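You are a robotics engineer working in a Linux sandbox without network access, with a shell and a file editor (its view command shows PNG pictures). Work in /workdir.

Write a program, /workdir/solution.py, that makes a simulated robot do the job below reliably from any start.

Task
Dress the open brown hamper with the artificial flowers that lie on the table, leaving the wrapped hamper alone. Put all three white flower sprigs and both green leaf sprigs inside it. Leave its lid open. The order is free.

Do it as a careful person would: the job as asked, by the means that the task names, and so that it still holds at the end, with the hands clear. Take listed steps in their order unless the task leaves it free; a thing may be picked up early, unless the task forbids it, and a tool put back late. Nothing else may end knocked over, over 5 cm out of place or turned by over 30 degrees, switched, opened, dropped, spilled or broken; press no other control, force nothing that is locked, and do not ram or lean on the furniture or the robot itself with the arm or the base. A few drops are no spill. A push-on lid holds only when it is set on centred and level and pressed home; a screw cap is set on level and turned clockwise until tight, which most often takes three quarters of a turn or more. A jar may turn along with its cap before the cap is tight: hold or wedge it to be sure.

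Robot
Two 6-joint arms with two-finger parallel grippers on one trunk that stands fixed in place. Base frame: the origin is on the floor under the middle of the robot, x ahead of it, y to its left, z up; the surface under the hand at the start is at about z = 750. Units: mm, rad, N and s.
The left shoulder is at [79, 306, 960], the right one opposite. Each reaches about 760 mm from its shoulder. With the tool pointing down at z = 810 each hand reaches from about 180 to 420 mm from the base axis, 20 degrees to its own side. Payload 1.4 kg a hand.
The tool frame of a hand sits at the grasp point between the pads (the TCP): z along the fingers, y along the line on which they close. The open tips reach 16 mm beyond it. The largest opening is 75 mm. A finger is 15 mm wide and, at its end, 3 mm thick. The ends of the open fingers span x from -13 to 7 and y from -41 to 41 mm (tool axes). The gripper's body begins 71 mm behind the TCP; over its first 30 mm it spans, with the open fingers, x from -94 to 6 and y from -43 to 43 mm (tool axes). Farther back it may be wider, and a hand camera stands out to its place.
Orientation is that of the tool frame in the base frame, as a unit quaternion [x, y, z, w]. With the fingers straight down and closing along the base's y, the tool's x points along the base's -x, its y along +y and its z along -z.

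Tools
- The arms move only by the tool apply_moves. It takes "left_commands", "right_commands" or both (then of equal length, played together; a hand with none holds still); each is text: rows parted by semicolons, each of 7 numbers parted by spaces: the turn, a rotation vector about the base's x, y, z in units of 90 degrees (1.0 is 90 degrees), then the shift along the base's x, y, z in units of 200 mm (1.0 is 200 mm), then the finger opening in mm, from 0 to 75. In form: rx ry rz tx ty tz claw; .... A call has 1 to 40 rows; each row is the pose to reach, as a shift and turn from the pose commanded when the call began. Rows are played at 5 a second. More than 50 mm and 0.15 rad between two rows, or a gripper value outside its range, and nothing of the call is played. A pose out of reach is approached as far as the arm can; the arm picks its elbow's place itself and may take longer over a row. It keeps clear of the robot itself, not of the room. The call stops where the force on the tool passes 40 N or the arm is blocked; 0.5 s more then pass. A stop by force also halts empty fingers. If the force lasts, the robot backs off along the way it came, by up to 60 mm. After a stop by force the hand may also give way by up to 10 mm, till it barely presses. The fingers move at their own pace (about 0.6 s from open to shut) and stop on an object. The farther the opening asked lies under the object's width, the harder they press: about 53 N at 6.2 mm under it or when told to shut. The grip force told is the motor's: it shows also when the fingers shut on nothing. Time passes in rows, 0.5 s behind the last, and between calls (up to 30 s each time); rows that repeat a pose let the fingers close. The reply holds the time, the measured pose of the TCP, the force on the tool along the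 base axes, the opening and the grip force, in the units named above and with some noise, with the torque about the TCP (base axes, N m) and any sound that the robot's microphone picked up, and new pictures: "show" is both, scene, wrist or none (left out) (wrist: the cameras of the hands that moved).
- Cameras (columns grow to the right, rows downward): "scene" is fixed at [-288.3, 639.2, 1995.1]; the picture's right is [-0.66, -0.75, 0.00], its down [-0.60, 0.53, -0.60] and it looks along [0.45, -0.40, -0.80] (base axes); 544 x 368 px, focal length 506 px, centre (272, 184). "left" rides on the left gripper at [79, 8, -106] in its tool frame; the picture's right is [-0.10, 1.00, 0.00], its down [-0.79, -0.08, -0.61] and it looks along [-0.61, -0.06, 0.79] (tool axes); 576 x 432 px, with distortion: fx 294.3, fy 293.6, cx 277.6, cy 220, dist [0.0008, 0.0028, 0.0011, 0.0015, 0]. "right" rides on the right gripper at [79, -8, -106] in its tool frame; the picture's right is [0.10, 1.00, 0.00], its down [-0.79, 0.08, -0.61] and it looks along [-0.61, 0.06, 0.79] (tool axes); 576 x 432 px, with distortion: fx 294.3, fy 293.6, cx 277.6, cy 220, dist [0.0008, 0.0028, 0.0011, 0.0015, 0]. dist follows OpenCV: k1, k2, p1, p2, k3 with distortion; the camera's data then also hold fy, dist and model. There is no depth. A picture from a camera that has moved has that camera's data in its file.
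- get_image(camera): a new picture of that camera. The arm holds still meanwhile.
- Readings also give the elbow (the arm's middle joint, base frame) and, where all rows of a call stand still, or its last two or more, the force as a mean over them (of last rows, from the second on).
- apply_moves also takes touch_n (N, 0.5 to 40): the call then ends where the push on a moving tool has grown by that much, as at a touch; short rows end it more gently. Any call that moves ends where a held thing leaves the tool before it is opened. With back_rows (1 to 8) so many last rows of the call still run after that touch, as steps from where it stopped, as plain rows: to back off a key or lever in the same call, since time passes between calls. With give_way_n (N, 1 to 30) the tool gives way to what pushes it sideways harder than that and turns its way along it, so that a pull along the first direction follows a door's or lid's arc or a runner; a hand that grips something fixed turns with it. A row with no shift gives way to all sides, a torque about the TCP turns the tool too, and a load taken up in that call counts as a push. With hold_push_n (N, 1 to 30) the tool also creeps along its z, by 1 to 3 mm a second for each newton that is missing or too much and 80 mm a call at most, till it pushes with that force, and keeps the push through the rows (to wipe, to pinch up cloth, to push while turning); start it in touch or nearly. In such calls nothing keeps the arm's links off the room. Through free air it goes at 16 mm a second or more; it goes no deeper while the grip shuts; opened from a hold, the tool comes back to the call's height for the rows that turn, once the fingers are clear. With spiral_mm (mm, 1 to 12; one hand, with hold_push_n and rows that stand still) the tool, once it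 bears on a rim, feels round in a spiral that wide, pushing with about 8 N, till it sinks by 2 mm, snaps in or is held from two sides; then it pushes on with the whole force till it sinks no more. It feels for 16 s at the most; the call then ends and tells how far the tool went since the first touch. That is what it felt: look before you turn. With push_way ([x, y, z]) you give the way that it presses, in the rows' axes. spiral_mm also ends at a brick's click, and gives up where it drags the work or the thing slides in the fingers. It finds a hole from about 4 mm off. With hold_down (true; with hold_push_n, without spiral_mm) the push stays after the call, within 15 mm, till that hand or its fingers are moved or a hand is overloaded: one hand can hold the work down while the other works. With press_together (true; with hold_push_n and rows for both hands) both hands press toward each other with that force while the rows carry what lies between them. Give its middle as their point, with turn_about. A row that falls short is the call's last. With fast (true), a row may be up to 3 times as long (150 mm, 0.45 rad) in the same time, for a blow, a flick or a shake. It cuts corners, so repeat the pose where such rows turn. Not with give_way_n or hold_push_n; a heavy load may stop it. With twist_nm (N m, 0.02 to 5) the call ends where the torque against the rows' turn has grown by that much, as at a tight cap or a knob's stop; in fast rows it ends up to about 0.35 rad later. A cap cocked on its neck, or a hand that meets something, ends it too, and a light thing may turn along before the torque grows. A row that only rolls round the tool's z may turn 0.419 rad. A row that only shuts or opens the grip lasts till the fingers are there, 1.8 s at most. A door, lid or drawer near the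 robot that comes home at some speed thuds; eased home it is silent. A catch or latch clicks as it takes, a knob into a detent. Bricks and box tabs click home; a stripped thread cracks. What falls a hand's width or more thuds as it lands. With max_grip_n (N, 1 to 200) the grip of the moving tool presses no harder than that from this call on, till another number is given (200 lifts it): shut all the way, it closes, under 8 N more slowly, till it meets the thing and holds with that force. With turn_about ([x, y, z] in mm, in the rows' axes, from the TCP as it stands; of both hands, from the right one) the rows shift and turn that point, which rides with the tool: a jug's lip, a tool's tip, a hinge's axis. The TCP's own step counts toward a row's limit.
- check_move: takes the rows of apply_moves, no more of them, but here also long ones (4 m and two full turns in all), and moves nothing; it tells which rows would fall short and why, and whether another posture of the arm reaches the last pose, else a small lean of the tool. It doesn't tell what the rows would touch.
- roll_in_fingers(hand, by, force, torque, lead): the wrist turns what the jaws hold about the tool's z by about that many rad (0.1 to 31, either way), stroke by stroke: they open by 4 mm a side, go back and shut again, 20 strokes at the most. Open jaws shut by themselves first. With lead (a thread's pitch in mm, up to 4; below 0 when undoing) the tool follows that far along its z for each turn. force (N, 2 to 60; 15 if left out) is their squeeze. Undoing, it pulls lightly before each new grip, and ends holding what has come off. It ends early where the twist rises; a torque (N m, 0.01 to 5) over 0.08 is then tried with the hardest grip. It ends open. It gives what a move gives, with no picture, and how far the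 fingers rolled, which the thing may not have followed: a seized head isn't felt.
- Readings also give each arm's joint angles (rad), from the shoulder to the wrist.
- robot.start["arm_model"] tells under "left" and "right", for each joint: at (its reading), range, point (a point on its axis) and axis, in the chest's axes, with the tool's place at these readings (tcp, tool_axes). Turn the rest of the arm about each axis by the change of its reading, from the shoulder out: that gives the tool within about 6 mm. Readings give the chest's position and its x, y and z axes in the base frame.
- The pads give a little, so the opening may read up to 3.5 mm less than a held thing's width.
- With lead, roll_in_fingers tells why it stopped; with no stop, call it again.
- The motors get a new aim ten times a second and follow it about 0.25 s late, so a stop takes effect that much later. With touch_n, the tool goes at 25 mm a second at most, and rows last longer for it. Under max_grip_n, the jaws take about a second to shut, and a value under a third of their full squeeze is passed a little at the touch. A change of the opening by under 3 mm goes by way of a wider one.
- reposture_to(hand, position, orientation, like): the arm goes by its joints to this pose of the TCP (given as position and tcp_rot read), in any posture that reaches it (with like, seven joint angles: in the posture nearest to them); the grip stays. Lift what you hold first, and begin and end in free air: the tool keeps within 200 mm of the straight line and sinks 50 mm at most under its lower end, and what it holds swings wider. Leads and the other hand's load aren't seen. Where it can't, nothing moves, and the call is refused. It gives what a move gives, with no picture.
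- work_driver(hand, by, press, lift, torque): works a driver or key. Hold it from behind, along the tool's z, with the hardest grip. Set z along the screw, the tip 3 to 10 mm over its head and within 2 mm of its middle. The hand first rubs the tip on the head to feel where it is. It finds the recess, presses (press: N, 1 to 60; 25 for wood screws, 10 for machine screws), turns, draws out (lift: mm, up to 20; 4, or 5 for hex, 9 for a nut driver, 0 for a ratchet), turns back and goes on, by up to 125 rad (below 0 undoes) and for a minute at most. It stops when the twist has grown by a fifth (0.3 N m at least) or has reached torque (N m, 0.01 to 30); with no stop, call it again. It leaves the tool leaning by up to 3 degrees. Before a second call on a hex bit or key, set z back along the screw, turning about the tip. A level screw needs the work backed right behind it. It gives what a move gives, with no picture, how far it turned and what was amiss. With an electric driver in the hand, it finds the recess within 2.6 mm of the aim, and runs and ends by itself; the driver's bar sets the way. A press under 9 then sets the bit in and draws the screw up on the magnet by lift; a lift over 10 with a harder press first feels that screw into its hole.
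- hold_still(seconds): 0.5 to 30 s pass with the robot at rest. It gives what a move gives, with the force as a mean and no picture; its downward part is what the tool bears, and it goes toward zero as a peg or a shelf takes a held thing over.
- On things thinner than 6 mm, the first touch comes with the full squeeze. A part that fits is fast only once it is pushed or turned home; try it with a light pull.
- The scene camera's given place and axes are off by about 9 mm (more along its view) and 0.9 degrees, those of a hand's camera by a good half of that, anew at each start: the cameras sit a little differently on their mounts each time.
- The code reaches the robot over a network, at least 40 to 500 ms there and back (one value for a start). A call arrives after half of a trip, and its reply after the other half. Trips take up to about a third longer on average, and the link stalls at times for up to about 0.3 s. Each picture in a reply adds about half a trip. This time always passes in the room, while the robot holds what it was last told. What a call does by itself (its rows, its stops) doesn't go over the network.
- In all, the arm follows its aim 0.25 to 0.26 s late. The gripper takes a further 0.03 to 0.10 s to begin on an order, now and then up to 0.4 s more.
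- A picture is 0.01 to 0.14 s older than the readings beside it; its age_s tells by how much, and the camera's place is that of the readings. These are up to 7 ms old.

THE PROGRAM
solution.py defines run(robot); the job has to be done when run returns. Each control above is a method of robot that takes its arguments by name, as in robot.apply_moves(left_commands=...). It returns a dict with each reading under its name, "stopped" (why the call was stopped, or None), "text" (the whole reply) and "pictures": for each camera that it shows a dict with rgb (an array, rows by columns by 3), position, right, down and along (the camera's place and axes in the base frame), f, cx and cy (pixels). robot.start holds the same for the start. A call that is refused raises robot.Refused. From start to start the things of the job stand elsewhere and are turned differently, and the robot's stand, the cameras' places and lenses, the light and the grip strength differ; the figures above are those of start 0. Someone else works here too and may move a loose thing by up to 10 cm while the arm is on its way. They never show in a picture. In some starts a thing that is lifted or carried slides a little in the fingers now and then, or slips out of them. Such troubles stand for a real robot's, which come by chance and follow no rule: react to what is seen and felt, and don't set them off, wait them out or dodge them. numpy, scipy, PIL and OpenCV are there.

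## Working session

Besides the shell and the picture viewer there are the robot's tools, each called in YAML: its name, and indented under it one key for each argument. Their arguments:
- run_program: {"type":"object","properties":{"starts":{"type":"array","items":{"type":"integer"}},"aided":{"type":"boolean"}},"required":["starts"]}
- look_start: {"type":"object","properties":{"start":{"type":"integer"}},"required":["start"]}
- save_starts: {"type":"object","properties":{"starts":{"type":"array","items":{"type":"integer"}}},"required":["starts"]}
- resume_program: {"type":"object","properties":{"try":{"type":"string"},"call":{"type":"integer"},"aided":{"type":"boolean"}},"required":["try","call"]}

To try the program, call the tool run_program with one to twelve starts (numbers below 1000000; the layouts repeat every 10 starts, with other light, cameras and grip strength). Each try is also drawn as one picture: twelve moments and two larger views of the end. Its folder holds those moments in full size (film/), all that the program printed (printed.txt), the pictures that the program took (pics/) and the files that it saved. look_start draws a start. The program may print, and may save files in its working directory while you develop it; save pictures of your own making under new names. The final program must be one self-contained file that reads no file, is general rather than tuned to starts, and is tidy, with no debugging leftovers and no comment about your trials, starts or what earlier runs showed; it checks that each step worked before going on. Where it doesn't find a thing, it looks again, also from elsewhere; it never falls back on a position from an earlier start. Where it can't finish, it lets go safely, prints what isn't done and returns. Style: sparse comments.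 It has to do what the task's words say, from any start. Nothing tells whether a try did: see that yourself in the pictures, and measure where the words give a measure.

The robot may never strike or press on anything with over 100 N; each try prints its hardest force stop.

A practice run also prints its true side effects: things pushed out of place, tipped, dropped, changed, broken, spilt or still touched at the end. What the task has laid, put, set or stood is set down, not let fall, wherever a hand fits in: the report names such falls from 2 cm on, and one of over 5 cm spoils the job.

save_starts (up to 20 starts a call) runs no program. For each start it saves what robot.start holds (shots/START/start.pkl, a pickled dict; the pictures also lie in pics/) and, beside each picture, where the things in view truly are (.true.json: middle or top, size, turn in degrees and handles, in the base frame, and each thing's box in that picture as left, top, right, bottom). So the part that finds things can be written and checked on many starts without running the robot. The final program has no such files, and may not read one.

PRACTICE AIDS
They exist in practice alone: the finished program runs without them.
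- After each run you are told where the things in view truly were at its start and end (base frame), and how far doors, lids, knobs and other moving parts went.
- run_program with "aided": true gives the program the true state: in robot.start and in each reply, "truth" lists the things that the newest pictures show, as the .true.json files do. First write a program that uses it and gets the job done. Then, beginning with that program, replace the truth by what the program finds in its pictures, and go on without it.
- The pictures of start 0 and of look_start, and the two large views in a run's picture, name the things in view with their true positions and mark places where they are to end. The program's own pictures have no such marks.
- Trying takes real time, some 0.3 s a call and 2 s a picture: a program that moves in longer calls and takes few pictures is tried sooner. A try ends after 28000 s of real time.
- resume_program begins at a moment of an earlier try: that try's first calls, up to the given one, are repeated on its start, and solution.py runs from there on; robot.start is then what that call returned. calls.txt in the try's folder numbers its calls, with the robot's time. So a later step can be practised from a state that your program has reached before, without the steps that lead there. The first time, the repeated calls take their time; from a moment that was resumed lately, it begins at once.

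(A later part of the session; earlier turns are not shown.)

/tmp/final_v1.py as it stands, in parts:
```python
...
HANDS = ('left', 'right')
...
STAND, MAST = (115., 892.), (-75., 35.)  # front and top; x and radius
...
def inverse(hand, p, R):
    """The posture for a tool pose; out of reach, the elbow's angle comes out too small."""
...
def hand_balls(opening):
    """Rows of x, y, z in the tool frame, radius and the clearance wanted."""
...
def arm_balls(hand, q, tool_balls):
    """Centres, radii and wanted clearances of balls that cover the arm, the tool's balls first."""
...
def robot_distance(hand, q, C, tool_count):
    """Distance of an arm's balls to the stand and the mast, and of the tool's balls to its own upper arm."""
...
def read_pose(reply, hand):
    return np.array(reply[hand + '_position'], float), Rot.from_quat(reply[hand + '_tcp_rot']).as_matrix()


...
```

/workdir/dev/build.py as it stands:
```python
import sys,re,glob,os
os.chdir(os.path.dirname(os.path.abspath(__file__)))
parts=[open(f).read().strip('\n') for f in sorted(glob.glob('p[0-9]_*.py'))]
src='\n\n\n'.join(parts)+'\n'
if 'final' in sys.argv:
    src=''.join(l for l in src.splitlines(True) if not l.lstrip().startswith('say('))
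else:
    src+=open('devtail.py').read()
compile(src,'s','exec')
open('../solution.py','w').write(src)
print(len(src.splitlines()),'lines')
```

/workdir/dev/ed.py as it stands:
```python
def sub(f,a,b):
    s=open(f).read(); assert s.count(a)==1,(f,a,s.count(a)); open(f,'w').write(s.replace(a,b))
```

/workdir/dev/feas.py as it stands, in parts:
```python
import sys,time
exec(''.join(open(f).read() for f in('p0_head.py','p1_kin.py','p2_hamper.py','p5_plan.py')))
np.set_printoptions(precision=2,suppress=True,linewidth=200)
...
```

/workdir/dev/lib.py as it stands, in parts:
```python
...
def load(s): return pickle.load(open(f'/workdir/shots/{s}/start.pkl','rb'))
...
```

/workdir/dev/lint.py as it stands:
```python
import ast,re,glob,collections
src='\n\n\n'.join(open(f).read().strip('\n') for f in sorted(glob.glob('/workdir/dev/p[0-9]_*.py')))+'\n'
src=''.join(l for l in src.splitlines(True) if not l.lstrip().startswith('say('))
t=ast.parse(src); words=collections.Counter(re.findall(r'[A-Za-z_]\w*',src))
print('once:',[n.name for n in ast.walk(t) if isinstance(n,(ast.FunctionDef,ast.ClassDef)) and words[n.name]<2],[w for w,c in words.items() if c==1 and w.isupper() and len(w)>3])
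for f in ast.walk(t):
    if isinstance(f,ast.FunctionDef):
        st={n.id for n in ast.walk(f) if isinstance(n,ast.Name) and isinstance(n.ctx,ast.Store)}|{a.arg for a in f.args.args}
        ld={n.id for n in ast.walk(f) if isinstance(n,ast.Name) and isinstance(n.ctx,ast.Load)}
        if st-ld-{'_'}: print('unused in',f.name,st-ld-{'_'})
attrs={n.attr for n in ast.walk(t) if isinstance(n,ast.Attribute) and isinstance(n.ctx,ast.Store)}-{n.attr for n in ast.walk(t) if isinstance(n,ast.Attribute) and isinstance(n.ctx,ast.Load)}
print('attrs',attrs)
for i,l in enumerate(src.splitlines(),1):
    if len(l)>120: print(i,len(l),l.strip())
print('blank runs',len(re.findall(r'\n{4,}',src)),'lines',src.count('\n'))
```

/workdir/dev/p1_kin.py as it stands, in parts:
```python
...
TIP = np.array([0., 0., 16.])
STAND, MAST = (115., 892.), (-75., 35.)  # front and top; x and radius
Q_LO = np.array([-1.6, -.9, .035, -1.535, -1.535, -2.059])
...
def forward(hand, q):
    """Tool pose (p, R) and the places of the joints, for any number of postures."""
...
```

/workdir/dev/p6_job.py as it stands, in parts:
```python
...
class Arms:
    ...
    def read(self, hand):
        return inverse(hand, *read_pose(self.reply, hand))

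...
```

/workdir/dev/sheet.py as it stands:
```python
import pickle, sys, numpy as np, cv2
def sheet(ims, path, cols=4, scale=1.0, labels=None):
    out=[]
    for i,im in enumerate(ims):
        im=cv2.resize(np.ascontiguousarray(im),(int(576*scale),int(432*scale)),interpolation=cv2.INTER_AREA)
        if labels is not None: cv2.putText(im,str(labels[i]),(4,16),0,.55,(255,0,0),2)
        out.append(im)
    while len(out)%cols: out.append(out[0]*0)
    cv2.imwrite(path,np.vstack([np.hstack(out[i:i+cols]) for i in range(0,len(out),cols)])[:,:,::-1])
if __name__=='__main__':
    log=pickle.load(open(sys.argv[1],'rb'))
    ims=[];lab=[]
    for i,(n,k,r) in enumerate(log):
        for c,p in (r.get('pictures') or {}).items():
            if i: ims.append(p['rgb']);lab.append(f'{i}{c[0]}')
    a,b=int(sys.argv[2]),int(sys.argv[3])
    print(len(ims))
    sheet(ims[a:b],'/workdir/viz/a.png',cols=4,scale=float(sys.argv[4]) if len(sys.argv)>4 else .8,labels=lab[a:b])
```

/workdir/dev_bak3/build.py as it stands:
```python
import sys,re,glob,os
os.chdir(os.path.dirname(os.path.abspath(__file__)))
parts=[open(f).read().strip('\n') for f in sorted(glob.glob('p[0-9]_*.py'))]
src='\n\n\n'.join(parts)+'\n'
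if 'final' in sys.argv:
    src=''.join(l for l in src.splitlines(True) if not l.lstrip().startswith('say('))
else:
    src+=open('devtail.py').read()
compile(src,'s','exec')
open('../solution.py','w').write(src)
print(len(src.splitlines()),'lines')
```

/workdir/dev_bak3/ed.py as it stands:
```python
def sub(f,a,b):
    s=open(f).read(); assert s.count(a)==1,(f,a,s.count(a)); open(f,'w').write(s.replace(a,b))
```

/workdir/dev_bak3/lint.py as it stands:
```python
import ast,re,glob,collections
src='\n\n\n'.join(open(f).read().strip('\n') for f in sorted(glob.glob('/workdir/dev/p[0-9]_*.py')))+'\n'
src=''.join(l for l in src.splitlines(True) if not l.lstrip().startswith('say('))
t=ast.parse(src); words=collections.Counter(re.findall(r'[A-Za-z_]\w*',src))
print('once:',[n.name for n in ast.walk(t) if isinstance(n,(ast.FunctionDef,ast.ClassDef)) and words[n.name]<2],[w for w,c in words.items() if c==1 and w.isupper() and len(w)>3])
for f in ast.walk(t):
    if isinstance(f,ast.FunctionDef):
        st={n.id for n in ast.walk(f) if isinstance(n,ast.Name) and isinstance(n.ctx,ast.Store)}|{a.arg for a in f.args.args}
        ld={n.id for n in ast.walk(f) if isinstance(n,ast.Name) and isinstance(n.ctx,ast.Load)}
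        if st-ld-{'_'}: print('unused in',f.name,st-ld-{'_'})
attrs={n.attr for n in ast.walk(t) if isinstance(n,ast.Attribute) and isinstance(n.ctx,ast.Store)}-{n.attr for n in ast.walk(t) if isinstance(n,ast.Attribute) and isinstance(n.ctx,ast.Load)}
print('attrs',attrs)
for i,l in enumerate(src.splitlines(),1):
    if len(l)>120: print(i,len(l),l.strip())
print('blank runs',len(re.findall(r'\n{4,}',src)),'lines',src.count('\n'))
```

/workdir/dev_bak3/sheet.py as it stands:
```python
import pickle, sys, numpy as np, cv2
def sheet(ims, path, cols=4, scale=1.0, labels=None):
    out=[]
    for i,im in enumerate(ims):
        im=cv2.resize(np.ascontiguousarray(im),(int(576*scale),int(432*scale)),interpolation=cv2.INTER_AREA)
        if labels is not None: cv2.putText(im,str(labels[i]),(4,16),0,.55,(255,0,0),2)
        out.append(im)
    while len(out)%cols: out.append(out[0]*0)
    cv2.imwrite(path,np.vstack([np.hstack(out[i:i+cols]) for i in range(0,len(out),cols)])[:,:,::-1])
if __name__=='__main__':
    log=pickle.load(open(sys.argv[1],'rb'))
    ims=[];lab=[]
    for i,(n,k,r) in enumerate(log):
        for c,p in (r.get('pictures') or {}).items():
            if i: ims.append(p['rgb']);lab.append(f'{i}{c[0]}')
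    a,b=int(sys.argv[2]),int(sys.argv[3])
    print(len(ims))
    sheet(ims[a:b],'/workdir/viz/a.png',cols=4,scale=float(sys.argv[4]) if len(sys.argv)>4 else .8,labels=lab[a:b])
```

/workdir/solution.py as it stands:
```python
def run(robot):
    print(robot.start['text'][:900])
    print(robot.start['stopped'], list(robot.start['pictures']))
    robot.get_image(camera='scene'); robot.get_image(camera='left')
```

resume_program:
  try: "020_start9787"
  call: 39

```text
start 9787: the program ran to its end; ended at 174 s after 2 calls; force stops 0; side effects: none; picture: runs/023_start9787/film.png
truly, at the start (base frame, mm): white flower sprig middle [478.0, 350.0, 757.0], turned 48.0 degrees; brown hamper middle [445.0, 81.0, 812.0], turned -122.0 degrees; white flower sprig middle [500.0, 302.0, 755.0], turned -90.0 degrees; white flower sprig middle [440.0, -302.0, 757.0], turned -3.0 degrees; leaf sprig middle [456.0, -200.0, 755.0], turned -90.0 degrees; leaf sprig middle [519.0, -339.0, 756.0], turned 4.0 degrees; brown hamper lid middle [516.0, 194.0, 971.0], turned to 110.0 degrees (shut 0.0, open 110.0); sponge middle [620.0, 510.0, 766.0]; tea tin lid middle [595.0, -520.0, 857.0], turned -90.0 degrees; lemon tart box middle [703.0, -304.0, 887.0], turned 5.0 degrees; tea tin middle [595.0, -520.0, 806.0], turned -90.0 degrees; large brocade gift tub middle [704.0, -358.0, 900.0], turned 7.0 degrees; prayer mat case middle [705.0, -211.0, 954.0], turned 21.0 degrees; tape dispenser middle [695.0, 275.0, 895.0], turned -90.0 degrees; glue stick middle [700.0, 340.0, 1009.0], turned -90.0 degrees; orange marmalade jar middle [595.0, -605.0, 801.0], turned -90.0 degrees
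truly, at the end (base frame, mm): white flower sprig middle [450.0, 56.0, 764.0], turned 90.0 degrees; brown hamper middle [445.0, 81.0, 812.0], turned -122.0 degrees; white flower sprig middle [501.0, 304.0, 755.0], turned -89.0 degrees; white flower sprig middle [444.0, 84.0, 764.0], turned -128.0 degrees; leaf sprig middle [456.0, -200.0, 755.0], turned -90.0 degrees; leaf sprig middle [519.0, -339.0, 756.0], turned 4.0 degrees; brown hamper lid middle [516.0, 194.0, 971.0], turned to 110.0 degrees (shut 0.0, open 110.0); tea tin lid middle [595.0, -520.0, 857.0], turned -90.0 degrees; lid middle [595.0, -605.0, 849.0], turned -90.0 degrees; tea tin middle [595.0, -520.0, 806.0], turned -90.0 degrees
truly, parts that move: brown hamper lid turns from 0 (shut) to 110 (open) degrees: 110 at the start, 110 to 110 on the way, 110 at the end; packed hamper lid turns from 0 (shut) to 110 (open) degrees: 109.5 at the start, 109.5 to 109.5 on the way, 109.5 at the end
time: 173.0
left_position: [186.3, 265.5, 870.3]
left_tcp_rot: [-0.306, 0.833, -0.116, -0.445]
left_ft_force: [2.5, -0.5, -0.6]
left_torque: [-0.02, 0.02, -0.02]
left_grip_width: 50.1
left_grasp_force: 0.0
left_joint angles: [-0.234, 0.607, 0.0, 2.129, 1.326, 1.267, 0.319]
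left_elbow: [225.9, 339.0, 1176.9]
right_position: [189.4, -478.0, 991.0]
right_tcp_rot: [0.446, 0.89, -0.048, 0.081]
right_ft_force: [0.8, -0.5, 0.5]
right_torque: [0.01, -0.02, 0.0]
right_grip_width: 17.6
right_grasp_force: 0.0
right_joint angles: [-0.932, -0.204, 0.0, 1.95, 1.208, 1.581, -0.003]
right_elbow: [40.1, -272.9, 1219.1]
left joints allow a turn about the tool's z of: [2.443, -1.745]
chest position: [0.1, 0.1, 960.1]
chest axes: [[1.0, 0.0, 0.0], [0.0, 1.0, 0.0], [0.0, 0.0, 1.0]]
stops so far: 1
stopped in row 16 (left hand): the arm was blocked (arm near the robot's body); the commanded pose is now the me
stopped in row 16 (left hand): the arm was blocked (arm near the robot's body); the commanded pose is now the measured one []
```

```bash
cd /workdir/dev; export OMP_NUM_THREADS=1; cp /tmp/final_v1.py ../solution.py; cat > near.py <<'EOF'
from lib import *
import glob
p=np.array([186.3,265.5,870.3]); R=Rot.from_quat([-0.306,0.833,-0.116,-0.445]).as_matrix()
q=inverse('left',p,R); print(q*100,R*100)
def parts(h,q,op):
    C,r,w=arm_balls(h,q,hand_balls(op)); x,y,z=np.moveaxis(C,-1,0)
    stand=np.hypot(np.maximum(x-STAND[0],0),np.maximum(z-STAND[1],0))-r
    return C,r,w,stand,robot_distance(h,q,C,25)-r
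C,r,w,stand,d=parts('left',q,50)
for i in np.argsort(d)[:6]: print(i,C[i],r[i],w[i],stand[i],d[i])
# least clearance among all commanded rows of logged runs
out=[]
for dd in sorted(glob.glob('/workdir/runs/0*_start*/log.pkl')):
    L=pickle.load(open(dd,'rb')); cmd={h:read_pose(L[0][2],h) for h in HANDS}
    for i,(n,k,rep) in enumerate(L):
        if rep.get('stopped') and 'body' in rep['stopped']: print(dd,i,rep['stopped'][:90])
        for h in HANDS:
            t=k.get(h+'_commands')
            if not t: continue
            rows=np.array([[float(v) for v in x.split()] for x in t.split(';')])
            P=cmd[h][0]+200*rows[:,3:6]; RR=Rot.from_rotvec(rows[:,:3]*np.pi/2).as_matrix()@cmd[h][1]
            cmd[h]=P[-1],RR[-1]
            if rep['stopped'] or 'out of reach' in rep['text']: cmd[h]=read_pose(rep,h); continue
            Q=inverse(h,P,RR); C,r,w,stand,d=parts(h,Q,rows[-1,6]); j=np.unravel_index(np.argmin(stand),stand.shape)
            out.append((round(stand.min()),j[1],dd[14:-8],i,h,P[j[0]].round()))
out.sort(key=lambda a:a[0])
for o in out[:14]: print(o)
EOF
python3 near.py
```

```text
[ 23.3  60.8 212.9 132.7 -30.3 -31.9] [[-41.6 -61.4 -67.1]
 [-40.7  78.6 -46.6]
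 [ 81.3   7.9 -57.7]]
24 [ 227.4  284.  1005.2] 20.0 18.0 139.51326684312727 38.80218090266888
0 [166.4 282.2 866. ] 7.0 14.0 44.42268594983412 44.42268594983412
1 [185.  298.9 869.1] 14.0 16.0 55.951555646312414 55.951555646312414
23 [236.5 293.3 983.7] 9.0 18.0 143.1963951595504 65.53428997916234
2 [195.7 310.4 889. ] 13.0 18.0 67.68936903281858 67.68936903281858
9 [197.1 242.9 862.1] 7.0 14.0 75.10498415424931 75.10498415424931
(9, np.int64(9), '006_start21', 23, 'left', array([140., 398., 909.]))
(24, np.int64(9), '006_start21', 36, 'left', array([154., 402., 893.]))
(31, np.int64(9), '005_start2', 83, 'left', array([134., 426., 933.]))
(34, np.int64(0), '006_start23', 1, 'right', array([ 152., -298.,  919.]))
(34, np.int64(9), '006_start27', 3, 'left', array([154., 373., 921.]))
(40, np.int64(0), '006_start25', 1, 'left', array([130., 467., 946.]))
(43, np.int64(9), '006_start23', 8, 'left', array([185., 403., 893.]))
(44, np.int64(0), '005_start2', 96, 'left', array([128., 510., 949.]))
(47, np.int64(0), '006_start21', 52, 'right', array([ 185., -281.,  881.]))
(48, np.int64(0), '005_start2', 102, 'left', array([143., 397., 947.]))
(49, np.int64(9), '006_start21', 22, 'left', array([192., 386., 915.]))
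(52, np.int64(14), '005_start2', 75, 'left', array([209.,   1., 919.]))
(53, np.int64(37), '007_start38', 73, 'right', array([427., 149., 775.]))
(54, np.int64(37), '007_start38', 74, 'right', array([426., 149., 780.]))
```

```bash
cd /workdir/dev; export OMP_NUM_THREADS=1; cat > near2.py <<'EOF'
from lib import *
import glob
def upper(h,q,op):
    C,r,w=arm_balls(h,q,hand_balls(op)); f=forward(h,q)
    way=(f['elbow']-f['shoulder'])[...,None,:]/UPPER; off=C[...,:25,:]-f['shoulder'][...,None,:]
    t=np.clip(dot(off,way),-40,UPPER)
    return np.linalg.norm(off-t[...,None]*way,axis=-1)-45-r[:25],t
p=np.array([186.3,265.5,870.3]); R=Rot.from_quat([-0.306,0.833,-0.116,-0.445]).as_matrix()
q=inverse('left',p,R); d,t=upper('left',q,50); print(d.min(),t[d.argmin()],q*100)
out=[]
for dd in sorted(glob.glob('/workdir/runs/0*_start*/log.pkl')):
    L=pickle.load(open(dd,'rb')); cmd={h:read_pose(L[0][2],h) for h in HANDS}
    for i,(n,k,rep) in enumerate(L):
        for h in HANDS:
            t=k.get(h+'_commands')
            if not t: continue
            rows=np.array([[float(v) for v in x.split()] for x in t.split(';')])
            P=cmd[h][0]+200*rows[:,3:6]; RR=Rot.from_rotvec(rows[:,:3]*np.pi/2).as_matrix()@cmd[h][1]
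            cmd[h]=P[-1],RR[-1]; flag=''
            if rep['stopped'] or 'out of reach' in rep['text']:
                cmd[h]=read_pose(rep,h); flag=(rep['stopped'] or [l for l in rep['text'].splitlines() if 'out of reach' in l][0])[:110]
            Q=inverse(h,P,RR); d,tt=upper(h,Q,rows[-1,6]); j=np.unravel_index(np.argmin(d),d.shape)
            out.append((round(d.min()),int(j[1]),round(tt[j]),dd[14:-8],i,h,(Q[j[0]]*100).round(),flag))
out.sort(key=lambda a:a[0])
for o in out[:25]: print(*o)
print([o for o in out if o[-1] and 'force' not in o[-1]])
print(len(out),np.percentile([o[0] for o in out],[1,5,10,25,50]))
EOF
python3 near2.py
```

```text
38.80218090266888 116.54982873236034 [ 23.3  60.8 212.9 132.7 -30.3 -31.9]
-56 2 121 006_start27 25 left [-158.  -34.  243.  249.   -6.  261.] left hand out of reach, approached as far as the arm can: row 1 (row 1: joint 2 at its end (1 is at the should
-56 14 172 006_start27 57 left [-262.  -75.  279.  252.  -34. -246.] left hand out of reach, approached as far as the arm can: row 1 (row 1: the arm would meet the robot's body; s
-51 9 61 006_start27 31 left [-248.  -14.  222.  200.  -23.  133.] left hand out of reach, approached as far as the arm can: row 2 (row 2: the arm would meet the robot's body; s
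-50 9 258 006_start27 37 left [-201.  -42.  190.  305.    0. -296.] left hand out of reach, approached as far as the arm can: row 1 (row 1: the arm would meet the robot's body; s
-50 9 262 006_start27 41 left [-218.  -45.  200.  307.   -3. -301.] left hand out of reach, approached as far as the arm can: row 1 (row 1: the arm would meet the robot's body; s
-49 9 243 006_start27 36 left [-192.  -26.  176.  299.    3. -285.] left hand out of reach, approached as far as the arm can: row 7 (row 7: the arm would meet the robot's body; s
-49 0 210 006_start27 48 left [-186.  -44.  193.  284.   14. -285.] left hand out of reach, approached as far as the arm can: row 1 (row 1: the arm would meet the robot's body; s
-48 0 239 006_start27 33 left [-182.  -38.  168.  294.   14. -271.] left hand out of reach, approached as far as the arm can: row 1 (row 1: the arm would meet the robot's body; s
-47 0 222 006_start27 40 left [-176.  -31.  179.  287.   13. -271.] left hand out of reach, approached as far as the arm can: row 1 (row 1: the arm would meet the robot's body; s
-47 0 201 006_start27 43 left [-168.  -35.  186.  279.   15. -269.] left hand out of reach, approached as far as the arm can: row 3 (row 3: the arm would meet the robot's body; s
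-46 9 206 006_start27 22 left [-285.  -28.  200.  284.    1. -279.] left hand out of reach, approached as far as the arm can: row 1 (row 1: the arm would meet the robot's body; s
-46 0 241 006_start27 23 left [-201.  -38.  211.  296.   10. -292.] left hand out of reach, approached as far as the arm can: row 1 (row 1: the arm would meet the robot's body; s
-46 0 195 006_start27 46 left [-167.  -35.  186.  276.   15. -266.] left hand out of reach, approached as far as the arm can: row 2 (row 2: the arm would meet the robot's body; s
-46 0 192 006_start27 49 left [-163.  -38.  187.  274.   16. -266.] left hand out of reach, approached as far as the arm can: row 1 (row 1: the arm would meet the robot's body; s
-46 0 192 006_start27 52 left [-164.  -37.  187.  274.   16. -266.] left hand out of reach, approached as far as the arm can: row 1 (row 1: the arm would meet the robot's body; s
-46 0 191 006_start27 55 left [-164.  -38.  187.  274.   16. -266.] left hand out of reach, approached as far as the arm can: row 1 (row 1: the arm would meet the robot's body; s
-46 0 190 006_start27 58 left [-164.  -38.  188.  274.   15. -266.] left hand out of reach, approached as far as the arm can: row 1 (row 1: the arm would meet the robot's body; s
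-46 1 163 006_start27 60 left [-183.  -61.  217.  259.   22. -270.] left hand out of reach, approached as far as the arm can: row 1 (row 1: the arm would meet the robot's body; s
-46 0 190 006_start27 61 left [-164.  -38.  188.  274.   15. -266.] left hand out of reach, approached as far as the arm can: row 1 (row 1: the arm would meet the robot's body; s
-44 0 172 006_start27 47 left [-149.  -37.  191.  266.   16. -261.] left hand out of reach, approached as far as the arm can: row 1 (row 1: joint 4 at its end (1 is at the should
-44 0 205 006_start27 51 left [-186.  -49.  182.  282.    8. -290.] left hand out of reach, approached as far as the arm can: row 1 (row 1: the arm would meet the robot's body; s
-43 0 241 006_start27 29 left [-202.  -39.  146.  291.   19. -248.] left hand out of reach, approached as far as the arm can: row 2 (row 2: joint 4 at its end (1 is at the should
-43 0 184 006_start27 56 left [-158.  -40.  187.  271.   18. -265.] left hand out of reach, approached as far as the arm can: row 1 (row 1: joint 4 at its end (1 is at the should
-42 0 228 006_start27 39 left [-220.  -55.  207.  291.    4. -299.] left hand out of reach, approached as far as the arm can: row 2 (row 2: the arm would meet the robot's body; s
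-42 0 181 006_start27 50 left [-158.  -38.  187.  269.   20. -260.] left hand out of reach, approached as far as the arm can: row 1 (row 1: joint 4 at its end (1 is at the should
[(-56, 2, 121, '006_start27', 25, 'left', array([-158.,  -34.,  243.,  249.,   -6.,  261.]), 'left hand out of reach, approached as far as the arm can: row 1 (row 1: joint 2 at its end (1 is at the should'), (-56, 14, 172, '006_start27', 57, 'left', array([-262.,  -75.,  279.,  252.,  -34., -246.]), "left hand out of reach, approached as far as the arm can: row 1 (row 1: the arm would meet the robot's body; s"), (-51, 9, 61, '006_start27', 31, 'left', array([-248.,  -14.,  222.,  200.,  -23.,  133.]), "left hand out of reach, approached as far as the arm can: row 2 (row 2: the arm would meet the robot's body; s"), (-50, 9, 258, '006_start27', 37, 'left', array([-201.,  -42.,  190.,  305.,    0., -296.]), "left hand out of reach, approached as far as the arm can: row 1 (row 1: the arm would meet the robot's body; s"), (-50, 9, 262, '006_start27', 41, 'left', array([-218.,  -45.,  200.,  307.,   -3., -301.]), "left hand out of reach, approached as far as the arm can: row 1 (row 1: the arm would meet the robot's body; s"), (-49, 9, 243, '006_start27', 36, 'left', array([-192.,  -26.,  176.,  299.,    3., -285.]), "left hand out of reach, approached as far as the arm can: row 7 (row 7: the arm would meet the robot's body; s"), (-49, 0, 210, '006_start27', 48, 'left', array([-186.,  -44.,  193.,  284.,   14., -285.]), "left hand out of reach, approached as far as the arm can: row 1 (row 1: the arm would meet the robot's body; s"), (-48, 0, 239, '006_start27', 33, 'left', array([-182.,  -38.,  168.,  294.,   14., -271.]), "left hand out of reach, approached as far as the arm can: row 1 (row 1: the arm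 would meet the robot's body; s"), (-47, 0, 222, '006_start27', 40, 'left', array([-176.,  -31.,  179.,  287.,   13., -271.]), "left hand out of reach, approached as far as the arm can: row 1 (row 1: the arm would meet the robot's body; s"), (-47, 0, 201, '006_start27', 43, 'left', array([-168.,  -35.,  186.,  279.,   15., -269.]), "left hand out of reach, approached as far as the arm can: row 3 (row 3: the arm would meet the robot's body; s"), (-46, 9, 206, '006_start27', 22, 'left', array([-285.,  -28.,  200.,  284.,    1., -279.]), "left hand out of reach, approached as far as the arm can: row 1 (row 1: the arm would meet the robot's body; s"), (-46, 0, 241, '006_start27', 23, 'left', array([-201.,  -38.,  211.,  296.,   10., -292.]), "left hand out of reach, approached as far as the arm can: row 1 (row 1: the arm would meet the robot's body; s"), (-46, 0, 195, '006_start27', 46, 'left', array([-167.,  -35.,  186.,  276.,   15., -266.]), "left hand out of reach, approached as far as the arm can: row 2 (row 2: the arm would meet the robot's body; s"), (-46, 0, 192, '006_start27', 49, 'left', array([-163.,  -38.,  187.,  274.,   16., -266.]), "left hand out of reach, approached as far as the arm can: row 1 (row 1: the arm would meet the robot's body; s"), (-46, 0, 192, '006_start27', 52, 'left', array([-164.,  -37.,  187.,  274.,   16., -266.]), "left hand out of reach, approached as far as the arm can: row 1 (row 1: the arm would meet the robot's body; s"), (-46, 0, 191, '006_start27', 55, 'left', array([-164.,  -38.,  187.,  274.,   16., -266.]), "left hand out of reach, approached as far as the arm can: row 1 (row 1: the arm would meet the robot's body; s"), (-46, 0, 190, '006_start27', 58, 'left', array([-164.,  -38.,  188.,  274.,   15., -266.]), "left hand out of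 reach, approached as far as the arm can: row 1 (row 1: the arm would meet the robot's body; s"), (-46, 1, 163, '006_start27', 60, 'left', array([-183.,  -61.,  217.,  259.,   22., -270.]), "left hand out of reach, approached as far as the arm can: row 1 (row 1: the arm would meet the robot's body; s"), (-46, 0, 190, '006_start27', 61, 'left', array([-164.,  -38.,  188.,  274.,   15., -266.]), "left hand out of reach, approached as far as the arm can: row 1 (row 1: the arm would meet the robot's body; s"), (-44, 0, 172, '006_start27', 47, 'left', array([-149.,  -37.,  191.,  266.,   16., -261.]), 'left hand out of reach, approached as far as the arm can: row 1 (row 1: joint 4 at its end (1 is at the should'), (-44, 0, 205, '006_start27', 51, 'left', array([-186.,  -49.,  182.,  282.,    8., -290.]), "left hand out of reach, approached as far as the arm can: row 1 (row 1: the arm would meet the robot's body; s"), (-43, 0, 241, '006_start27', 29, 'left', array([-202.,  -39.,  146.,  291.,   19., -248.]), 'left hand out of reach, approached as far as the arm can: row 2 (row 2: joint 4 at its end (1 is at the should'), (-43, 0, 184, '006_start27', 56, 'left', array([-158.,  -40.,  187.,  271.,   18., -265.]), 'left hand out of reach, approached as far as the arm can: row 1 (row 1: joint 4 at its end (1 is at the should'), (-42, 0, 228, '006_start27', 39, 'left', array([-220.,  -55.,  207.,  291.,    4., -299.]), "left hand out of reach, approached as far as the arm can: row 2 (row 2: the arm would meet the robot's body; s"), (-42, 0, 181, '006_start27', 50, 'left', array([-158.,  -38.,  187.,  269.,   20., -260.]), 'left hand out of reach, approached as far as the arm can: row 1 (row 1: joint 4 at its end (1 is at the should'), (-42, 0, 182, '006_start27', 53, 'left', array([-156.,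  -37.,  187.,  270.,   20., -261.]), 'left hand out of reach, approached as far as the arm can: row 1 (row 1: joint 4 at its end (1 is at the should'), (-42, 9, 196, '006_start27', 54, 'left', array([-187.,  -38.,  183.,  280.,    6., -281.]), "left hand out of reach, approached as far as the arm can: row 1 (row 1: the arm would meet the robot's body; s"), (-42, 0, 182, '006_start27', 59, 'left', array([-160.,  -40.,  187.,  270.,   19., -263.]), 'left hand out of reach, approached as far as the arm can: row 1 (row 1: joint 4 at its end (1 is at the should'), (-40, 0, 185, '006_start27', 44, 'left', array([-161.,  -40.,  187.,  272.,   21., -264.]), 'left hand out of reach, approached as far as the arm can: row 1 (row 1: joint 4 at its end (1 is at the should'), (-39, 0, 202, '006_start27', 34, 'left', array([-149.,  -47.,  174.,  277.,   20., -257.]), 'left hand out of reach, approached as far as the arm can: row 1 (row 1: joint 4 at its end (1 is at the should'), (-34, 0, 259, '006_start27', 30, 'left', array([-179.,  -40.,  157.,  296.,   32., -226.]), 'left hand out of reach, approached as far as the arm can: row 4 (row 4: joint 4 at its end (1 is at the should'), (-34, 0, 192, '006_start27', 38, 'left', array([-146.,  -35.,  177.,  273.,   24., -257.]), 'left hand out of reach, approached as far as the arm can: row 2 (row 2: joint 4 at its end (1 is at the should'), (-31, 24, 72, '006_start27', 2, 'left', array([-45.,  47., 243., 133.,  42., -38.]), "left hand out of reach, approached as far as the arm can: row 2 (row 2: the arm would meet the robot's body; s"), (-30, 0, 235, '006_start27', 28, 'left', array([-175.,  -38.,  160.,  291.,   28., -263.]), 'left hand out of reach, approached as far as the arm can: row 20 (row 20: joint 4 at its end (1 is at the shou'),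 (-29, 24, 93, '006_start27', 17, 'left', array([ -66.,  -17.,  235.,  280.,   61., -267.]), 'left hand out of reach, approached as far as the arm can: row 6 (row 6: joint 2 at its end (1 is at the should'), (-26, 1, 261, '006_start27', 21, 'left', array([-221.,  -37.,  222.,  307.,   20.,  313.]), "left hand out of reach, approached as far as the arm can: row 16 (row 16: the arm would meet the robot's body;"), (-25, 24, 93, '006_start27', 1, 'left', array([ 12.,   1., 233., 139.,  48., -25.]), "left hand out of reach, approached as far as the arm can: row 12 (row 12: the arm would meet the robot's body;"), (-25, 0, 203, '006_start27', 42, 'left', array([-155.,  -40.,  183.,  279.,   30., -267.]), 'left hand out of reach, approached as far as the arm can: row 2 (row 2: joint 4 at its end (1 is at the should'), (-21, 24, 70, '006_start27', 4, 'left', array([  8., -12., 241., 120., -18., -10.]), "left hand out of reach, approached as far as the arm can: row 10 (row 10: the arm would meet the robot's body;"), (-18, 0, 264, '006_start27', 10, 'left', array([-206.,  -51.,  154.,  317.,   21., -296.]), "left hand out of reach, approached as far as the arm can: row 8 (row 8: the arm can't take that pose from this"), (-18, 0, 225, '006_start27', 32, 'left', array([-155.,  -39.,  168.,  287.,   33., -269.]), 'left hand out of reach, approached as far as the arm can: row 1 (row 1: joint 4 at its end (1 is at the should'), (-17, 0, 264, '006_start27', 24, 'left', array([-179.,  -40.,  201.,  312.,   25., -307.]), "left hand out of reach, approached as far as the arm can: row 1 (row 1: the arm would meet the robot's body; s"), (-13, 0, 264, '006_start27', 14, 'left', array([-211.,  -50.,  152.,  320.,   17.,  311.]), 'left hand out of reach, approached as far as the arm can: row 23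 (row 23: joint 4 at its end (1 is at the shou'), (-11, 24, 68, '006_start27', 5, 'left', array([  5.,  -6., 235., 118., -15.,  -8.]), "left hand out of reach, approached as far as the arm can: row 6 (row 6: the arm would meet the robot's body; s"), (-9, 1, 202, '006_start27', 45, 'left', array([-135.,  -44.,  184.,  271.,   41., -256.]), 'left hand out of reach, approached as far as the arm can: row 1 (row 1: joint 4 at its end (1 is at the should'), (1, 1, 242, '006_start27', 27, 'left', array([-138.,  -36.,  212.,  299.,   40.,  304.]), 'left hand out of reach, approached as far as the arm can: row 8 (row 8: joint 1 at its end (1 is at the should'), (3, 11, 264, '006_start27', 12, 'left', array([-280.,  -47.,  147.,  316.,  -42.,  281.]), 'left hand out of reach, approached as far as the arm can: row 2 (row 2: joint 4 at its end (1 is at the should'), (4, 1, 264, '006_start27', 15, 'left', array([-94., -15., 132., 323.,  25., 287.]), 'left hand out of reach, approached as far as the arm can: row 2 (row 2: joint 4 at its end (1 is at the should'), (7, 1, 264, '006_start27', 16, 'left', array([-100.,  -24.,  150.,  322.,   30.,  286.]), 'left hand out of reach, approached as far as the arm can: row 8 (row 8: joint 1 at its end (1 is at the should'), (7, 1, 237, '006_start27', 35, 'left', array([-134.,  -47.,  177.,  286.,   53., -257.]), 'left hand out of reach, approached as far as the arm can: row 2 (row 2: joint 4 at its end (1 is at the should'), (8, 3, 264, '006_start27', 18, 'left', array([ 16.,  29.,  47., 287.,  36., 280.]), 'left hand out of reach, approached as far as the arm can: row 5 (row 5: joint 1, 2 at its end (1 is at the sho'), (8, 2, 229, '006_start27', 26, 'left', array([-139.,  -35.,  216.,  302.,   45.,  299.]), 'left hand out of reach, approached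 as far as the arm can: row 1 (row 1: joint 2 at its end (1 is at the should'), (12, 1, 231, '006_start27', 19, 'left', array([ 125.,   52.,  134.,  275.,   43., -267.]), 'left hand out of reach, approached as far as the arm can: row 1 (row 1: joint 1, 2 at its end (1 is at the sho'), (21, 6, 207, '006_start27', 20, 'left', array([ -56.,  -30.,  204.,  288.,   65., -308.]), 'left hand out of reach, approached as far as the arm can: row 2 (row 2: joint 1 at its end (1 is at the should'), (28, 24, 107, '006_start27', 11, 'left', array([-72., -54., 208., 160.,  51., -73.]), 'left hand out of reach, approached as far as the arm can: row 2 (row 2: joint 4 at its end (1 is at the should'), (51, 24, 110, '003_start5', 2, 'left', array([ 24., -30., 197., 130., -11.,  31.]), 'left hand out of reach, approached as far as the arm can: row 12 (row 12: joint 4 at its end (1 is at the shou'), (85, 24, -36, '006_start27', 13, 'left', array([ 69., -96., 241.,  28.,  37.,  19.]), "left hand out of reach, approached as far as the arm can: row 1 (row 1: the arm can't take that pose from this"), (89, 24, 264, '002_start0', 6, 'right', array([107., 116.,  22., 177.,  -1., -69.]), 'right hand out of reach, approached as far as the arm can: row 2 (row 2: joint 4 at its end (1 is at the shoul'), (105, 24, 264, '002_start0', 15, 'right', array([106., 106.,  41., 166.,  -1., -71.]), 'right hand out of reach, approached as far as the arm can: row 9 (row 9: joint 4 at its end (1 is at the shoul'), (110, 24, 264, '002_start0', 20, 'right', array([106., 101.,  51., 162.,  -0., -71.]), 'right hand out of reach, approached as far as the arm can: row 4 (row 4: joint 4 at its end (1 is at the shoul')]
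3305 [-30.  42.  50. 131. 188.]
```

```bash
cd /workdir/dev; export OMP_NUM_THREADS=1; python3 - <<'EOF'
s=open('near2.py').read()
s=s[:s.index('out.sort')]+'''out=[o for o in out if o[3]!='006_start27']
out.sort(key=lambda a:a[0])
for o in out[:16]: print(*o[:7],o[7][:40])
print(len(out),np.percentile([o[0] for o in out],[1,2,5,10,25,50]))
'''
open('near2.py','w').write(s)
EOF
python3 near2.py
```

```text
38.80218090266888 116.54982873236034 [ 23.3  60.8 212.9 132.7 -30.3 -31.9]
-16 24 92 006_start23 1 right [ -1. -11. 232. 132.   5. -12.] 
-7 24 103 005_start2 83 left [ 70. -34. 232. 135.  30.  11.] 
10 24 38 004_start0 37 right [ 37.  -8. 232.  98. -18.  -4.] 
11 24 52 006_start21 1 left [116. -32. 225. 117. -51.  38.] 
11 12 -34 006_start21 23 left [ 17. -21. 246. 128.  26. 126.] 
12 24 112 005_start2 93 left [ 74. -37. 214. 136. -11.  -9.] 
15 24 98 005_start2 101 left [ 81. -42. 213. 129.  -1.   1.] 
18 24 43 012_start140 5 left [  5.   4. 228.  99.  26.   2.] 
21 24 117 014_start64 1 left [ 58. -43. 206. 138.  11. -13.] 
22 24 106 005_start2 102 left [ 84. -35. 216. 135.   4.  31.] 
24 24 121 005_start4 2 left [ 66. -51. 211. 136.  42.  12.] 
24 24 120 007_start32 1 left [ 77. -36. 204. 138.  -2.  -8.] 
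25 24 121 005_start2 88 left [ 78. -37. 202. 138.  37.  -9.] 
25 24 66 006_start21 51 right [ -3.  18. 217. 116.  34. -28.] 
25 24 93 007_start37 79 left [ 19.  15. 215. 130.  -7.  32.] 
26 24 118 007_start32 19 left [ 75. -34. 203. 135.   3.   4.] 
3244 [ 34.  39.  44.  66. 135. 190.]
```

```bash
cd /workdir/dev; export OMP_NUM_THREADS=1; python3 - <<'EOF'
from ed import sub
sub('p1_kin.py', "STAND, MAST = (115., 892.), (-75., 35.)  # front and top; x and radius", "STAND, MAST = (140., 892.), (-75., 35.)  # front, with a margin, and top; x and radius")
EOF
timeout 575 python3 mock.py 0 3 4 7 1 5 2>&1 | cut -c1-400
```

```text
RESULT 0 0 None 5 t275 calls 85 pics 49 cpu 48 {'joint': 9, 'self': (42, 53), 'hamper': (12, 33), 'organiser': (23, 2), 'wrapped': (32, 1), 'tin': (41, 28), 'jar': (115, 28), 'arms': (150, 19)} falls [3, 3, 5, 5, 3] ['Done: the sprigs are in the hamper']
RESULT 3 3 None 5 t285 calls 84 pics 47 cpu 46 {'joint': 9, 'self': (42, 1), 'hamper': (10, 31), 'organiser': (39, 58), 'wrapped': (58, 25), 'tin': (39, 76), 'jar': (125, 76), 'arms': (157, 66)} falls [6, 11, 3, 3, 11] ['Done: the sprigs are in the hamper']
RESULT 4 4 None 5 t247 calls 80 pics 49 cpu 39 {'joint': 8, 'self': (42, 1), 'hamper': (10, 17), 'organiser': (13, 70), 'wrapped': (53, 35), 'tin': (43, 36), 'jar': (126, 38), 'arms': (266, 48)} falls [4, 5, 7, 9, 8] ['Done: the sprigs are in the hamper']
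RESULT 7 7 None 5 t265 calls 85 pics 47 cpu 58 {'joint': 9, 'self': (35, 1), 'hamper': (11, 66), 'organiser': (1, 46, 'l38', 'place/hover/travel', '[ 622  314 1040]'), 'wrapped': (51, 59), 'tin': (39, 58), 'jar': (128, 62), 'arms': (286, 69)} falls [5, 8, 3, 5, 4] ['Done: the sprigs are in the hamper']
RESULT 1 1 None 5 t261 calls 81 pics 47 cpu 63 {'joint': 9, 'self': (36, 36), 'hamper': (7, 43), 'organiser': (30, 42), 'wrapped': (45, 70), 'tin': (30, 69), 'jar': (120, 69), 'arms': (223, 12)} falls [4, 6, 1, 6, 5] ['Done: the sprigs are in the hamper']
RESULT 5 5 None 5 t274 calls 84 pics 53 cpu 45 {'joint': 9, 'self': (40, 47), 'hamper': (12, 5), 'organiser': (44, 71), 'wrapped': (39, 8), 'tin': (43, 38), 'jar': (129, 38), 'arms': (335, 78)} falls [4, 3, 3, 6, 5] ['Done: the sprigs are in the hamper']
```

```bash
cd /workdir/dev; python3 build.py final; python3 lint.py; diff /tmp/final_v1.py ../solution.py; cp ../solution.py /tmp/final_v2.py; md5sum ../solution.py
```

```text
1407 lines
once: ['__getitem__'] ['MORPH_ELLIPSE', 'INTER_AREA', 'WARP_INVERSE_MAP']
attrs set()
blank runs 0 lines 1407
53c53
< STAND, MAST = (115., 892.), (-75., 35.)  # front and top; x and radius
---
> STAND, MAST = (140., 892.), (-75., 35.)  # front, with a margin, and top; x and radius
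9538a5d1ee7b2d4e1de16e08913ccb5e  ../solution.py
```

run_program:
  starts: [20317,21423,22534,23640,24751]

```text
start 20317: the program ran to its end; ended at 343 s after 93 calls; force stops 0; side effects: none; picture: runs/024_start20317/film.png
truly, at the start (base frame, mm): white flower sprig middle [478.0, 350.0, 757.0], turned 48.0 degrees; brown hamper middle [445.0, 81.0, 812.0], turned -122.0 degrees; white flower sprig middle [500.0, 302.0, 755.0], turned -90.0 degrees; white flower sprig middle [440.0, -302.0, 757.0], turned -3.0 degrees; leaf sprig middle [456.0, -200.0, 755.0], turned -90.0 degrees; leaf sprig middle [519.0, -339.0, 756.0], turned 4.0 degrees; brown hamper lid middle [516.0, 194.0, 971.0], turned to 110.0 degrees (shut 0.0, open 110.0); sponge middle [620.0, 510.0, 766.0]; tea tin lid middle [595.0, -520.0, 857.0], turned -90.0 degrees; tea tin middle [595.0, -520.0, 806.0], turned -90.0 degrees; prayer mat case middle [705.0, -211.0, 954.0], turned 21.0 degrees; tape dispenser middle [695.0, 275.0, 895.0], turned -90.0 degrees; glue stick middle [700.0, 340.0, 1009.0], turned -90.0 degrees; lid middle [595.0, -605.0, 849.0], turned -90.0 degrees; orange marmalade jar middle [595.0, -605.0, 801.0], turned -90.0 degrees; shrink film middle [776.0, -261.0, 903.0]
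truly, at the end (base frame, mm): brown hamper middle [445.0, 81.0, 812.0], turned -122.0 degrees; tea tin lid middle [595.0, -520.0, 857.0], turned -90.0 degrees; brown hamper lid middle [516.0, 194.0, 971.0], turned to 110.0 degrees (shut 0.0, open 110.0); tea tin middle [595.0, -520.0, 806.0], turned -90.0 degrees; lid middle [595.0, -605.0, 849.0], turned -90.0 degrees
truly, parts that move: brown hamper lid turns from 0 (shut) to 110 (open) degrees: 110 at the start, 110 to 110 on the way, 110 at the end; packed hamper lid turns from 0 (shut) to 110 (open) degrees: 109.5 at the start, 109.5 to 109.5 on the way, 109.5 at the end; spray bottle trigger turns from 0 (shut) to 20 (open) degrees: -0 at the start, -0 to -0 on the way, -0 at the end
Step given up: no room for the hand at the sprig
Done: the sprigs are in the hamper

start 21423: the program ran to its end; ended at 1084 s after 314 calls; force stops 0; side effects: empty hamper was pushed out of place; empty hamper lid was changed; picture: runs/024_start21423/film.png
truly, at the start (base frame, mm): white flower sprig middle [428.0, 450.0, 757.0], turned 48.0 degrees; brown hamper middle [453.0, 121.0, 812.0], turned 93.0 degrees; white flower sprig middle [450.0, 402.0, 755.0], turned -90.0 degrees; white flower sprig middle [390.0, -202.0, 757.0], turned -3.0 degrees; leaf sprig middle [406.0, -100.0, 755.0], turned -90.0 degrees; leaf sprig middle [469.0, -239.0, 756.0], turned 4.0 degrees; tea tin lid middle [545.0, -420.0, 857.0], turned -90.0 degrees; tea tin middle [545.0, -420.0, 806.0], turned -90.0 degrees; lid middle [545.0, -505.0, 849.0], turned -90.0 degrees; large brocade gift tub middle [654.0, -258.0, 900.0], turned 7.0 degrees; orange marmalade jar middle [545.0, -505.0, 801.0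], turned -90.0 degrees; lemon tart box middle [653.0, -204.0, 887.0], turned 5.0 degrees; sponge middle [570.0, 610.0, 766.0]; brown hamper lid middle [460.0, -13.0, 971.0], turned to 110.0 degrees (shut 0.0, open 110.0); prayer mat case middle [655.0, -111.0, 954.0], turned 21.0 degrees; lid middle [545.0, -590.0, 842.0], turned -90.0 degrees
truly, at the end (base frame, mm): white flower sprig middle [466.0, 224.0, 757.0], turned 139.0 degrees; brown hamper middle [419.0, -109.0, 812.0], turned 113.0 degrees; white flower sprig middle [457.0, 408.0, 755.0], turned -91.0 degrees; leaf sprig middle [506.0, 140.0, 755.0], turned -46.0 degrees; tea tin lid middle [545.0, -420.0, 857.0], turned -90.0 degrees; lid middle [545.0, -505.0, 849.0], turned -90.0 degrees; lid middle [545.0, -590.0, 842.0], turned -90.0 degrees; tea tin middle [545.0, -420.0, 806.0], turned -90.0 degrees; orange marmalade jar middle [545.0, -505.0, 801.0], turned -90.0 degrees; honey jar middle [545.0, -590.0, 798.0], turned -90.0 degrees; brown hamper lid middle [417.0, -104.0, 884.0], turned to -0.0 degrees (shut 0.0, open 110.0)
truly, parts that move: brown hamper lid turns from 0 (shut) to 110 (open) degrees: 110 at the start, -0 to 110 on the way, -0 at the end; packed hamper lid turns from 0 (shut) to 110 (open) degrees: 109.5 at the start, 109.5 to 109.5 on the way, 109.5 at the end; spray bottle trigger turns from 0 (shut) to 20 (open) degrees: -0 at the start, -0 to -0 on the way, -0 at the end
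Step given up: no room for the hand at the sprig
Step given up: the left arm met something
Step given up: the sprig slipped out of the fingers
Step given up: the hamper could not be made out
Step given up: the hand does not get down into the hamper
Step given up: the hand does not get down into the hamper
Step given up: the hand does not get down into the hamper
Step given up: the hand does not get down into the hamper
Step given up: the hamper could not be made out
Step given up: the hand does not get down into the hamper
Step given up: the hand does not get down into the hamper
Step given up: the hand does not get down into the hamper
Not done: only 2 of the 5 sprigs are known to be in the hamper

start 22534: the program ran to its end; ended at 342 s after 94 calls; force stops 0; side effects: none; picture: runs/024_start22534/film.png
truly, at the start (base frame, mm): white flower sprig middle [478.0, 350.0, 757.0], turned 48.0 degrees; brown hamper middle [422.0, -1.0, 812.0], turned -27.0 degrees; white flower sprig middle [500.0, 302.0, 755.0], turned -90.0 degrees; white flower sprig middle [440.0, -302.0, 757.0], turned -3.0 degrees; leaf sprig middle [456.0, -200.0, 755.0], turned -90.0 degrees; leaf sprig middle [519.0, -339.0, 756.0], turned 4.0 degrees; brown hamper lid middle [303.0, 60.0, 971.0], turned to 110.0 degrees (shut 0.0, open 110.0); tape dispenser middle [695.0, 275.0, 895.0], turned -90.0 degrees; tea tin lid middle [595.0, -520.0, 857.0], turned -90.0 degrees; lemon tart box middle [703.0, -304.0, 887.0], turned 5.0 degrees; tea tin middle [595.0, -520.0, 806.0], turned -90.0 degrees; large brocade gift tub middle [704.0, -358.0, 900.0], turned 7.0 degrees; prayer mat case middle [705.0, -211.0, 954.0], turned 21.0 degrees; glue stick middle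 [700.0, 340.0, 1009.0], turned -90.0 degrees; sponge middle [620.0, 510.0, 766.0]; orange marmalade jar middle [595.0, -605.0, 801.0], turned -90.0 degrees
truly, at the end (base frame, mm): brown hamper middle [422.0, -1.0, 812.0], turned -27.0 degrees; white flower sprig middle [387.0, 9.0, 770.0], turned 146.0 degrees; white flower sprig middle [392.0, -2.0, 764.0], turned 130.0 degrees; leaf sprig middle [432.0, 20.0, 762.0], turned -19.0 degrees; leaf sprig middle [400.0, 8.0, 766.0], turned 4.0 degrees; brown hamper lid middle [303.0, 60.0, 971.0], turned to 110.0 degrees (shut 0.0, open 110.0)
truly, parts that move: brown hamper lid turns from 0 (shut) to 110 (open) degrees: 110 at the start, 110 to 110 on the way, 110 at the end; packed hamper lid turns from 0 (shut) to 110 (open) degrees: 109.5 at the start, 109.5 to 109.5 on the way, 109.5 at the end
Step given up: the sprig is not where it was
Done: the sprigs are in the hamper

start 23640: the program ran to its end; ended at 316 s after 81 calls; force stops 0; side effects: none; picture: runs/024_start23640/film.png
truly, at the start (base frame, mm): white flower sprig middle [378.0, 400.0, 757.0], turned 48.0 degrees; brown hamper middle [304.0, 102.0, 812.0], turned -169.0 degrees; white flower sprig middle [400.0, 352.0, 755.0], turned -90.0 degrees; white flower sprig middle [340.0, -252.0, 757.0], turned -3.0 degrees; leaf sprig middle [356.0, -150.0, 755.0], turned -90.0 degrees; leaf sprig middle [419.0, -289.0, 756.0], turned 4.0 degrees; tea tin lid middle [495.0, -470.0, 857.0], turned -90.0 degrees; large brocade gift tub middle [604.0, -308.0, 900.0], turned 7.0 degrees; lemon tart box middle [603.0, -254.0, 887.0], turned 5.0 degrees; tea tin middle [495.0, -470.0, 806.0], turned -90.0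 degrees; tape dispenser middle [595.0, 325.0, 895.0], turned -90.0 degrees; sponge middle [520.0, 560.0, 766.0]; prayer mat case middle [605.0, -161.0, 954.0], turned 21.0 degrees; glue stick middle [600.0, 390.0, 1009.0], turned -90.0 degrees; lid middle [495.0, -555.0, 849.0], turned -90.0 degrees; orange marmalade jar middle [495.0, -555.0, 801.0], turned -90.0 degrees
truly, at the end (base frame, mm): white flower sprig middle [325.0, 110.0, 764.0], turned 180.0 degrees; brown hamper middle [304.0, 102.0, 812.0], turned -169.0 degrees; white flower sprig middle [284.0, 74.0, 762.0], turned 170.0 degrees; white flower sprig middle [340.0, 116.0, 764.0], turned -154.0 degrees; leaf sprig middle [277.0, 126.0, 762.0], turned -9.0 degrees; leaf sprig middle [315.0, 101.0, 766.0], turned -145.0 degrees; tea tin lid middle [495.0, -470.0, 857.0], turned -90.0 degrees; lid middle [495.0, -555.0, 849.0], turned -90.0 degrees; tea tin middle [495.0, -470.0, 806.0], turned -90.0 degrees; orange marmalade jar middle [495.0, -555.0, 801.0], turned -90.0 degrees; lid middle [495.0, -640.0, 842.0], turned -90.0 degrees; honey jar middle [495.0, -640.0, 798.0], turned -90.0 degrees; brown hamper lid middle [436.0, 127.0, 971.0], turned to 110.0 degrees (shut 0.0, open 110.0); sponge middle [520.0, 560.0, 766.0]; glue stick middle [600.0, 390.0, 1009.0], turned -90.0 degrees; large brocade gift tub middle [604.0, -308.0, 900.0], turned 7.0 degrees
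truly, parts that move: brown hamper lid turns from 0 (shut) to 110 (open) degrees: 110 at the start, 110 to 110 on the way, 110 at the end; packed hamper lid turns from 0 (shut) to 110 (open) degrees: 109.5 at the start, 109.5 to 109.5 on the way, 109.5 at the end
Done: the sprigs are in the hamper

start 24751: the program ran to its end; ended at 304 s after 84 calls; force stops 0; side effects: none; picture: runs/024_start24751/film.png
truly, at the start (base frame, mm): white flower sprig middle [428.0, 400.0, 757.0], turned 48.0 degrees; brown hamper middle [398.0, 138.0, 812.0], turned -153.0 degrees; white flower sprig middle [450.0, 352.0, 755.0], turned -90.0 degrees; white flower sprig middle [390.0, -252.0, 757.0], turned -3.0 degrees; leaf sprig middle [406.0, -150.0, 755.0], turned -90.0 degrees; leaf sprig middle [469.0, -289.0, 756.0], turned 4.0 degrees; tea tin lid middle [545.0, -470.0, 857.0], turned -90.0 degrees; tea tin middle [545.0, -470.0, 806.0], turned -90.0 degrees; large brocade gift tub middle [654.0, -308.0, 900.0], turned 7.0 degrees; lemon tart box middle [653.0, -254.0, 887.0], turned 5.0 degrees; sponge middle [570.0, 560.0, 766.0]; prayer mat case middle [655.0, -161.0, 954.0], turned 21.0 degrees; lid middle [545.0, -555.0, 849.0], turned -90.0 degrees; orange marmalade jar middle [545.0, -555.0, 801.0], turned -90.0 degrees; small brocade gift tub middle [734.0, -316.0, 908.0], turned 8.0 degrees; shrink film middle [726.0, -211.0, 903.0]
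truly, at the end (base frame, mm): white flower sprig middle [390.0, 108.0, 767.0], turned 66.0 degrees; brown hamper middle [398.0, 138.0, 812.0], turned -153.0 degrees; white flower sprig middle [389.0, 111.0, 762.0], turned 24.0 degrees; white flower sprig middle [423.0, 164.0, 764.0], turned -150.0 degrees; leaf sprig middle [428.0, 135.0, 762.0], turned -142.0 degrees; leaf sprig middle [421.0, 160.0, 770.0], turned -180.0 degrees; tea tin lid middle [545.0, -470.0, 857.0], turned -90.0 degrees; lid middle [545.0, -555.0, 849.0], turned -90.0 degrees; tea tin middle [545.0, -470.0, 806.0], turned -90.0 degrees; orange marmalade jar middle [545.0, -555.0, 801.0], turned -90.0 degrees; brown hamper lid middle [517.0, 198.0, 971.0], turned to 110.0 degrees (shut 0.0, open 110.0)
truly, parts that move: packed hamper lid turns from 0 (shut) to 110 (open) degrees: 109.5 at the start, 109.5 to 109.5 on the way, 109.5 at the end; brown hamper lid turns from 0 (shut) to 110 (open) degrees: 110 at the start, 110 to 110 on the way, 110 at the end
Done: the sprigs are in the hamper
```

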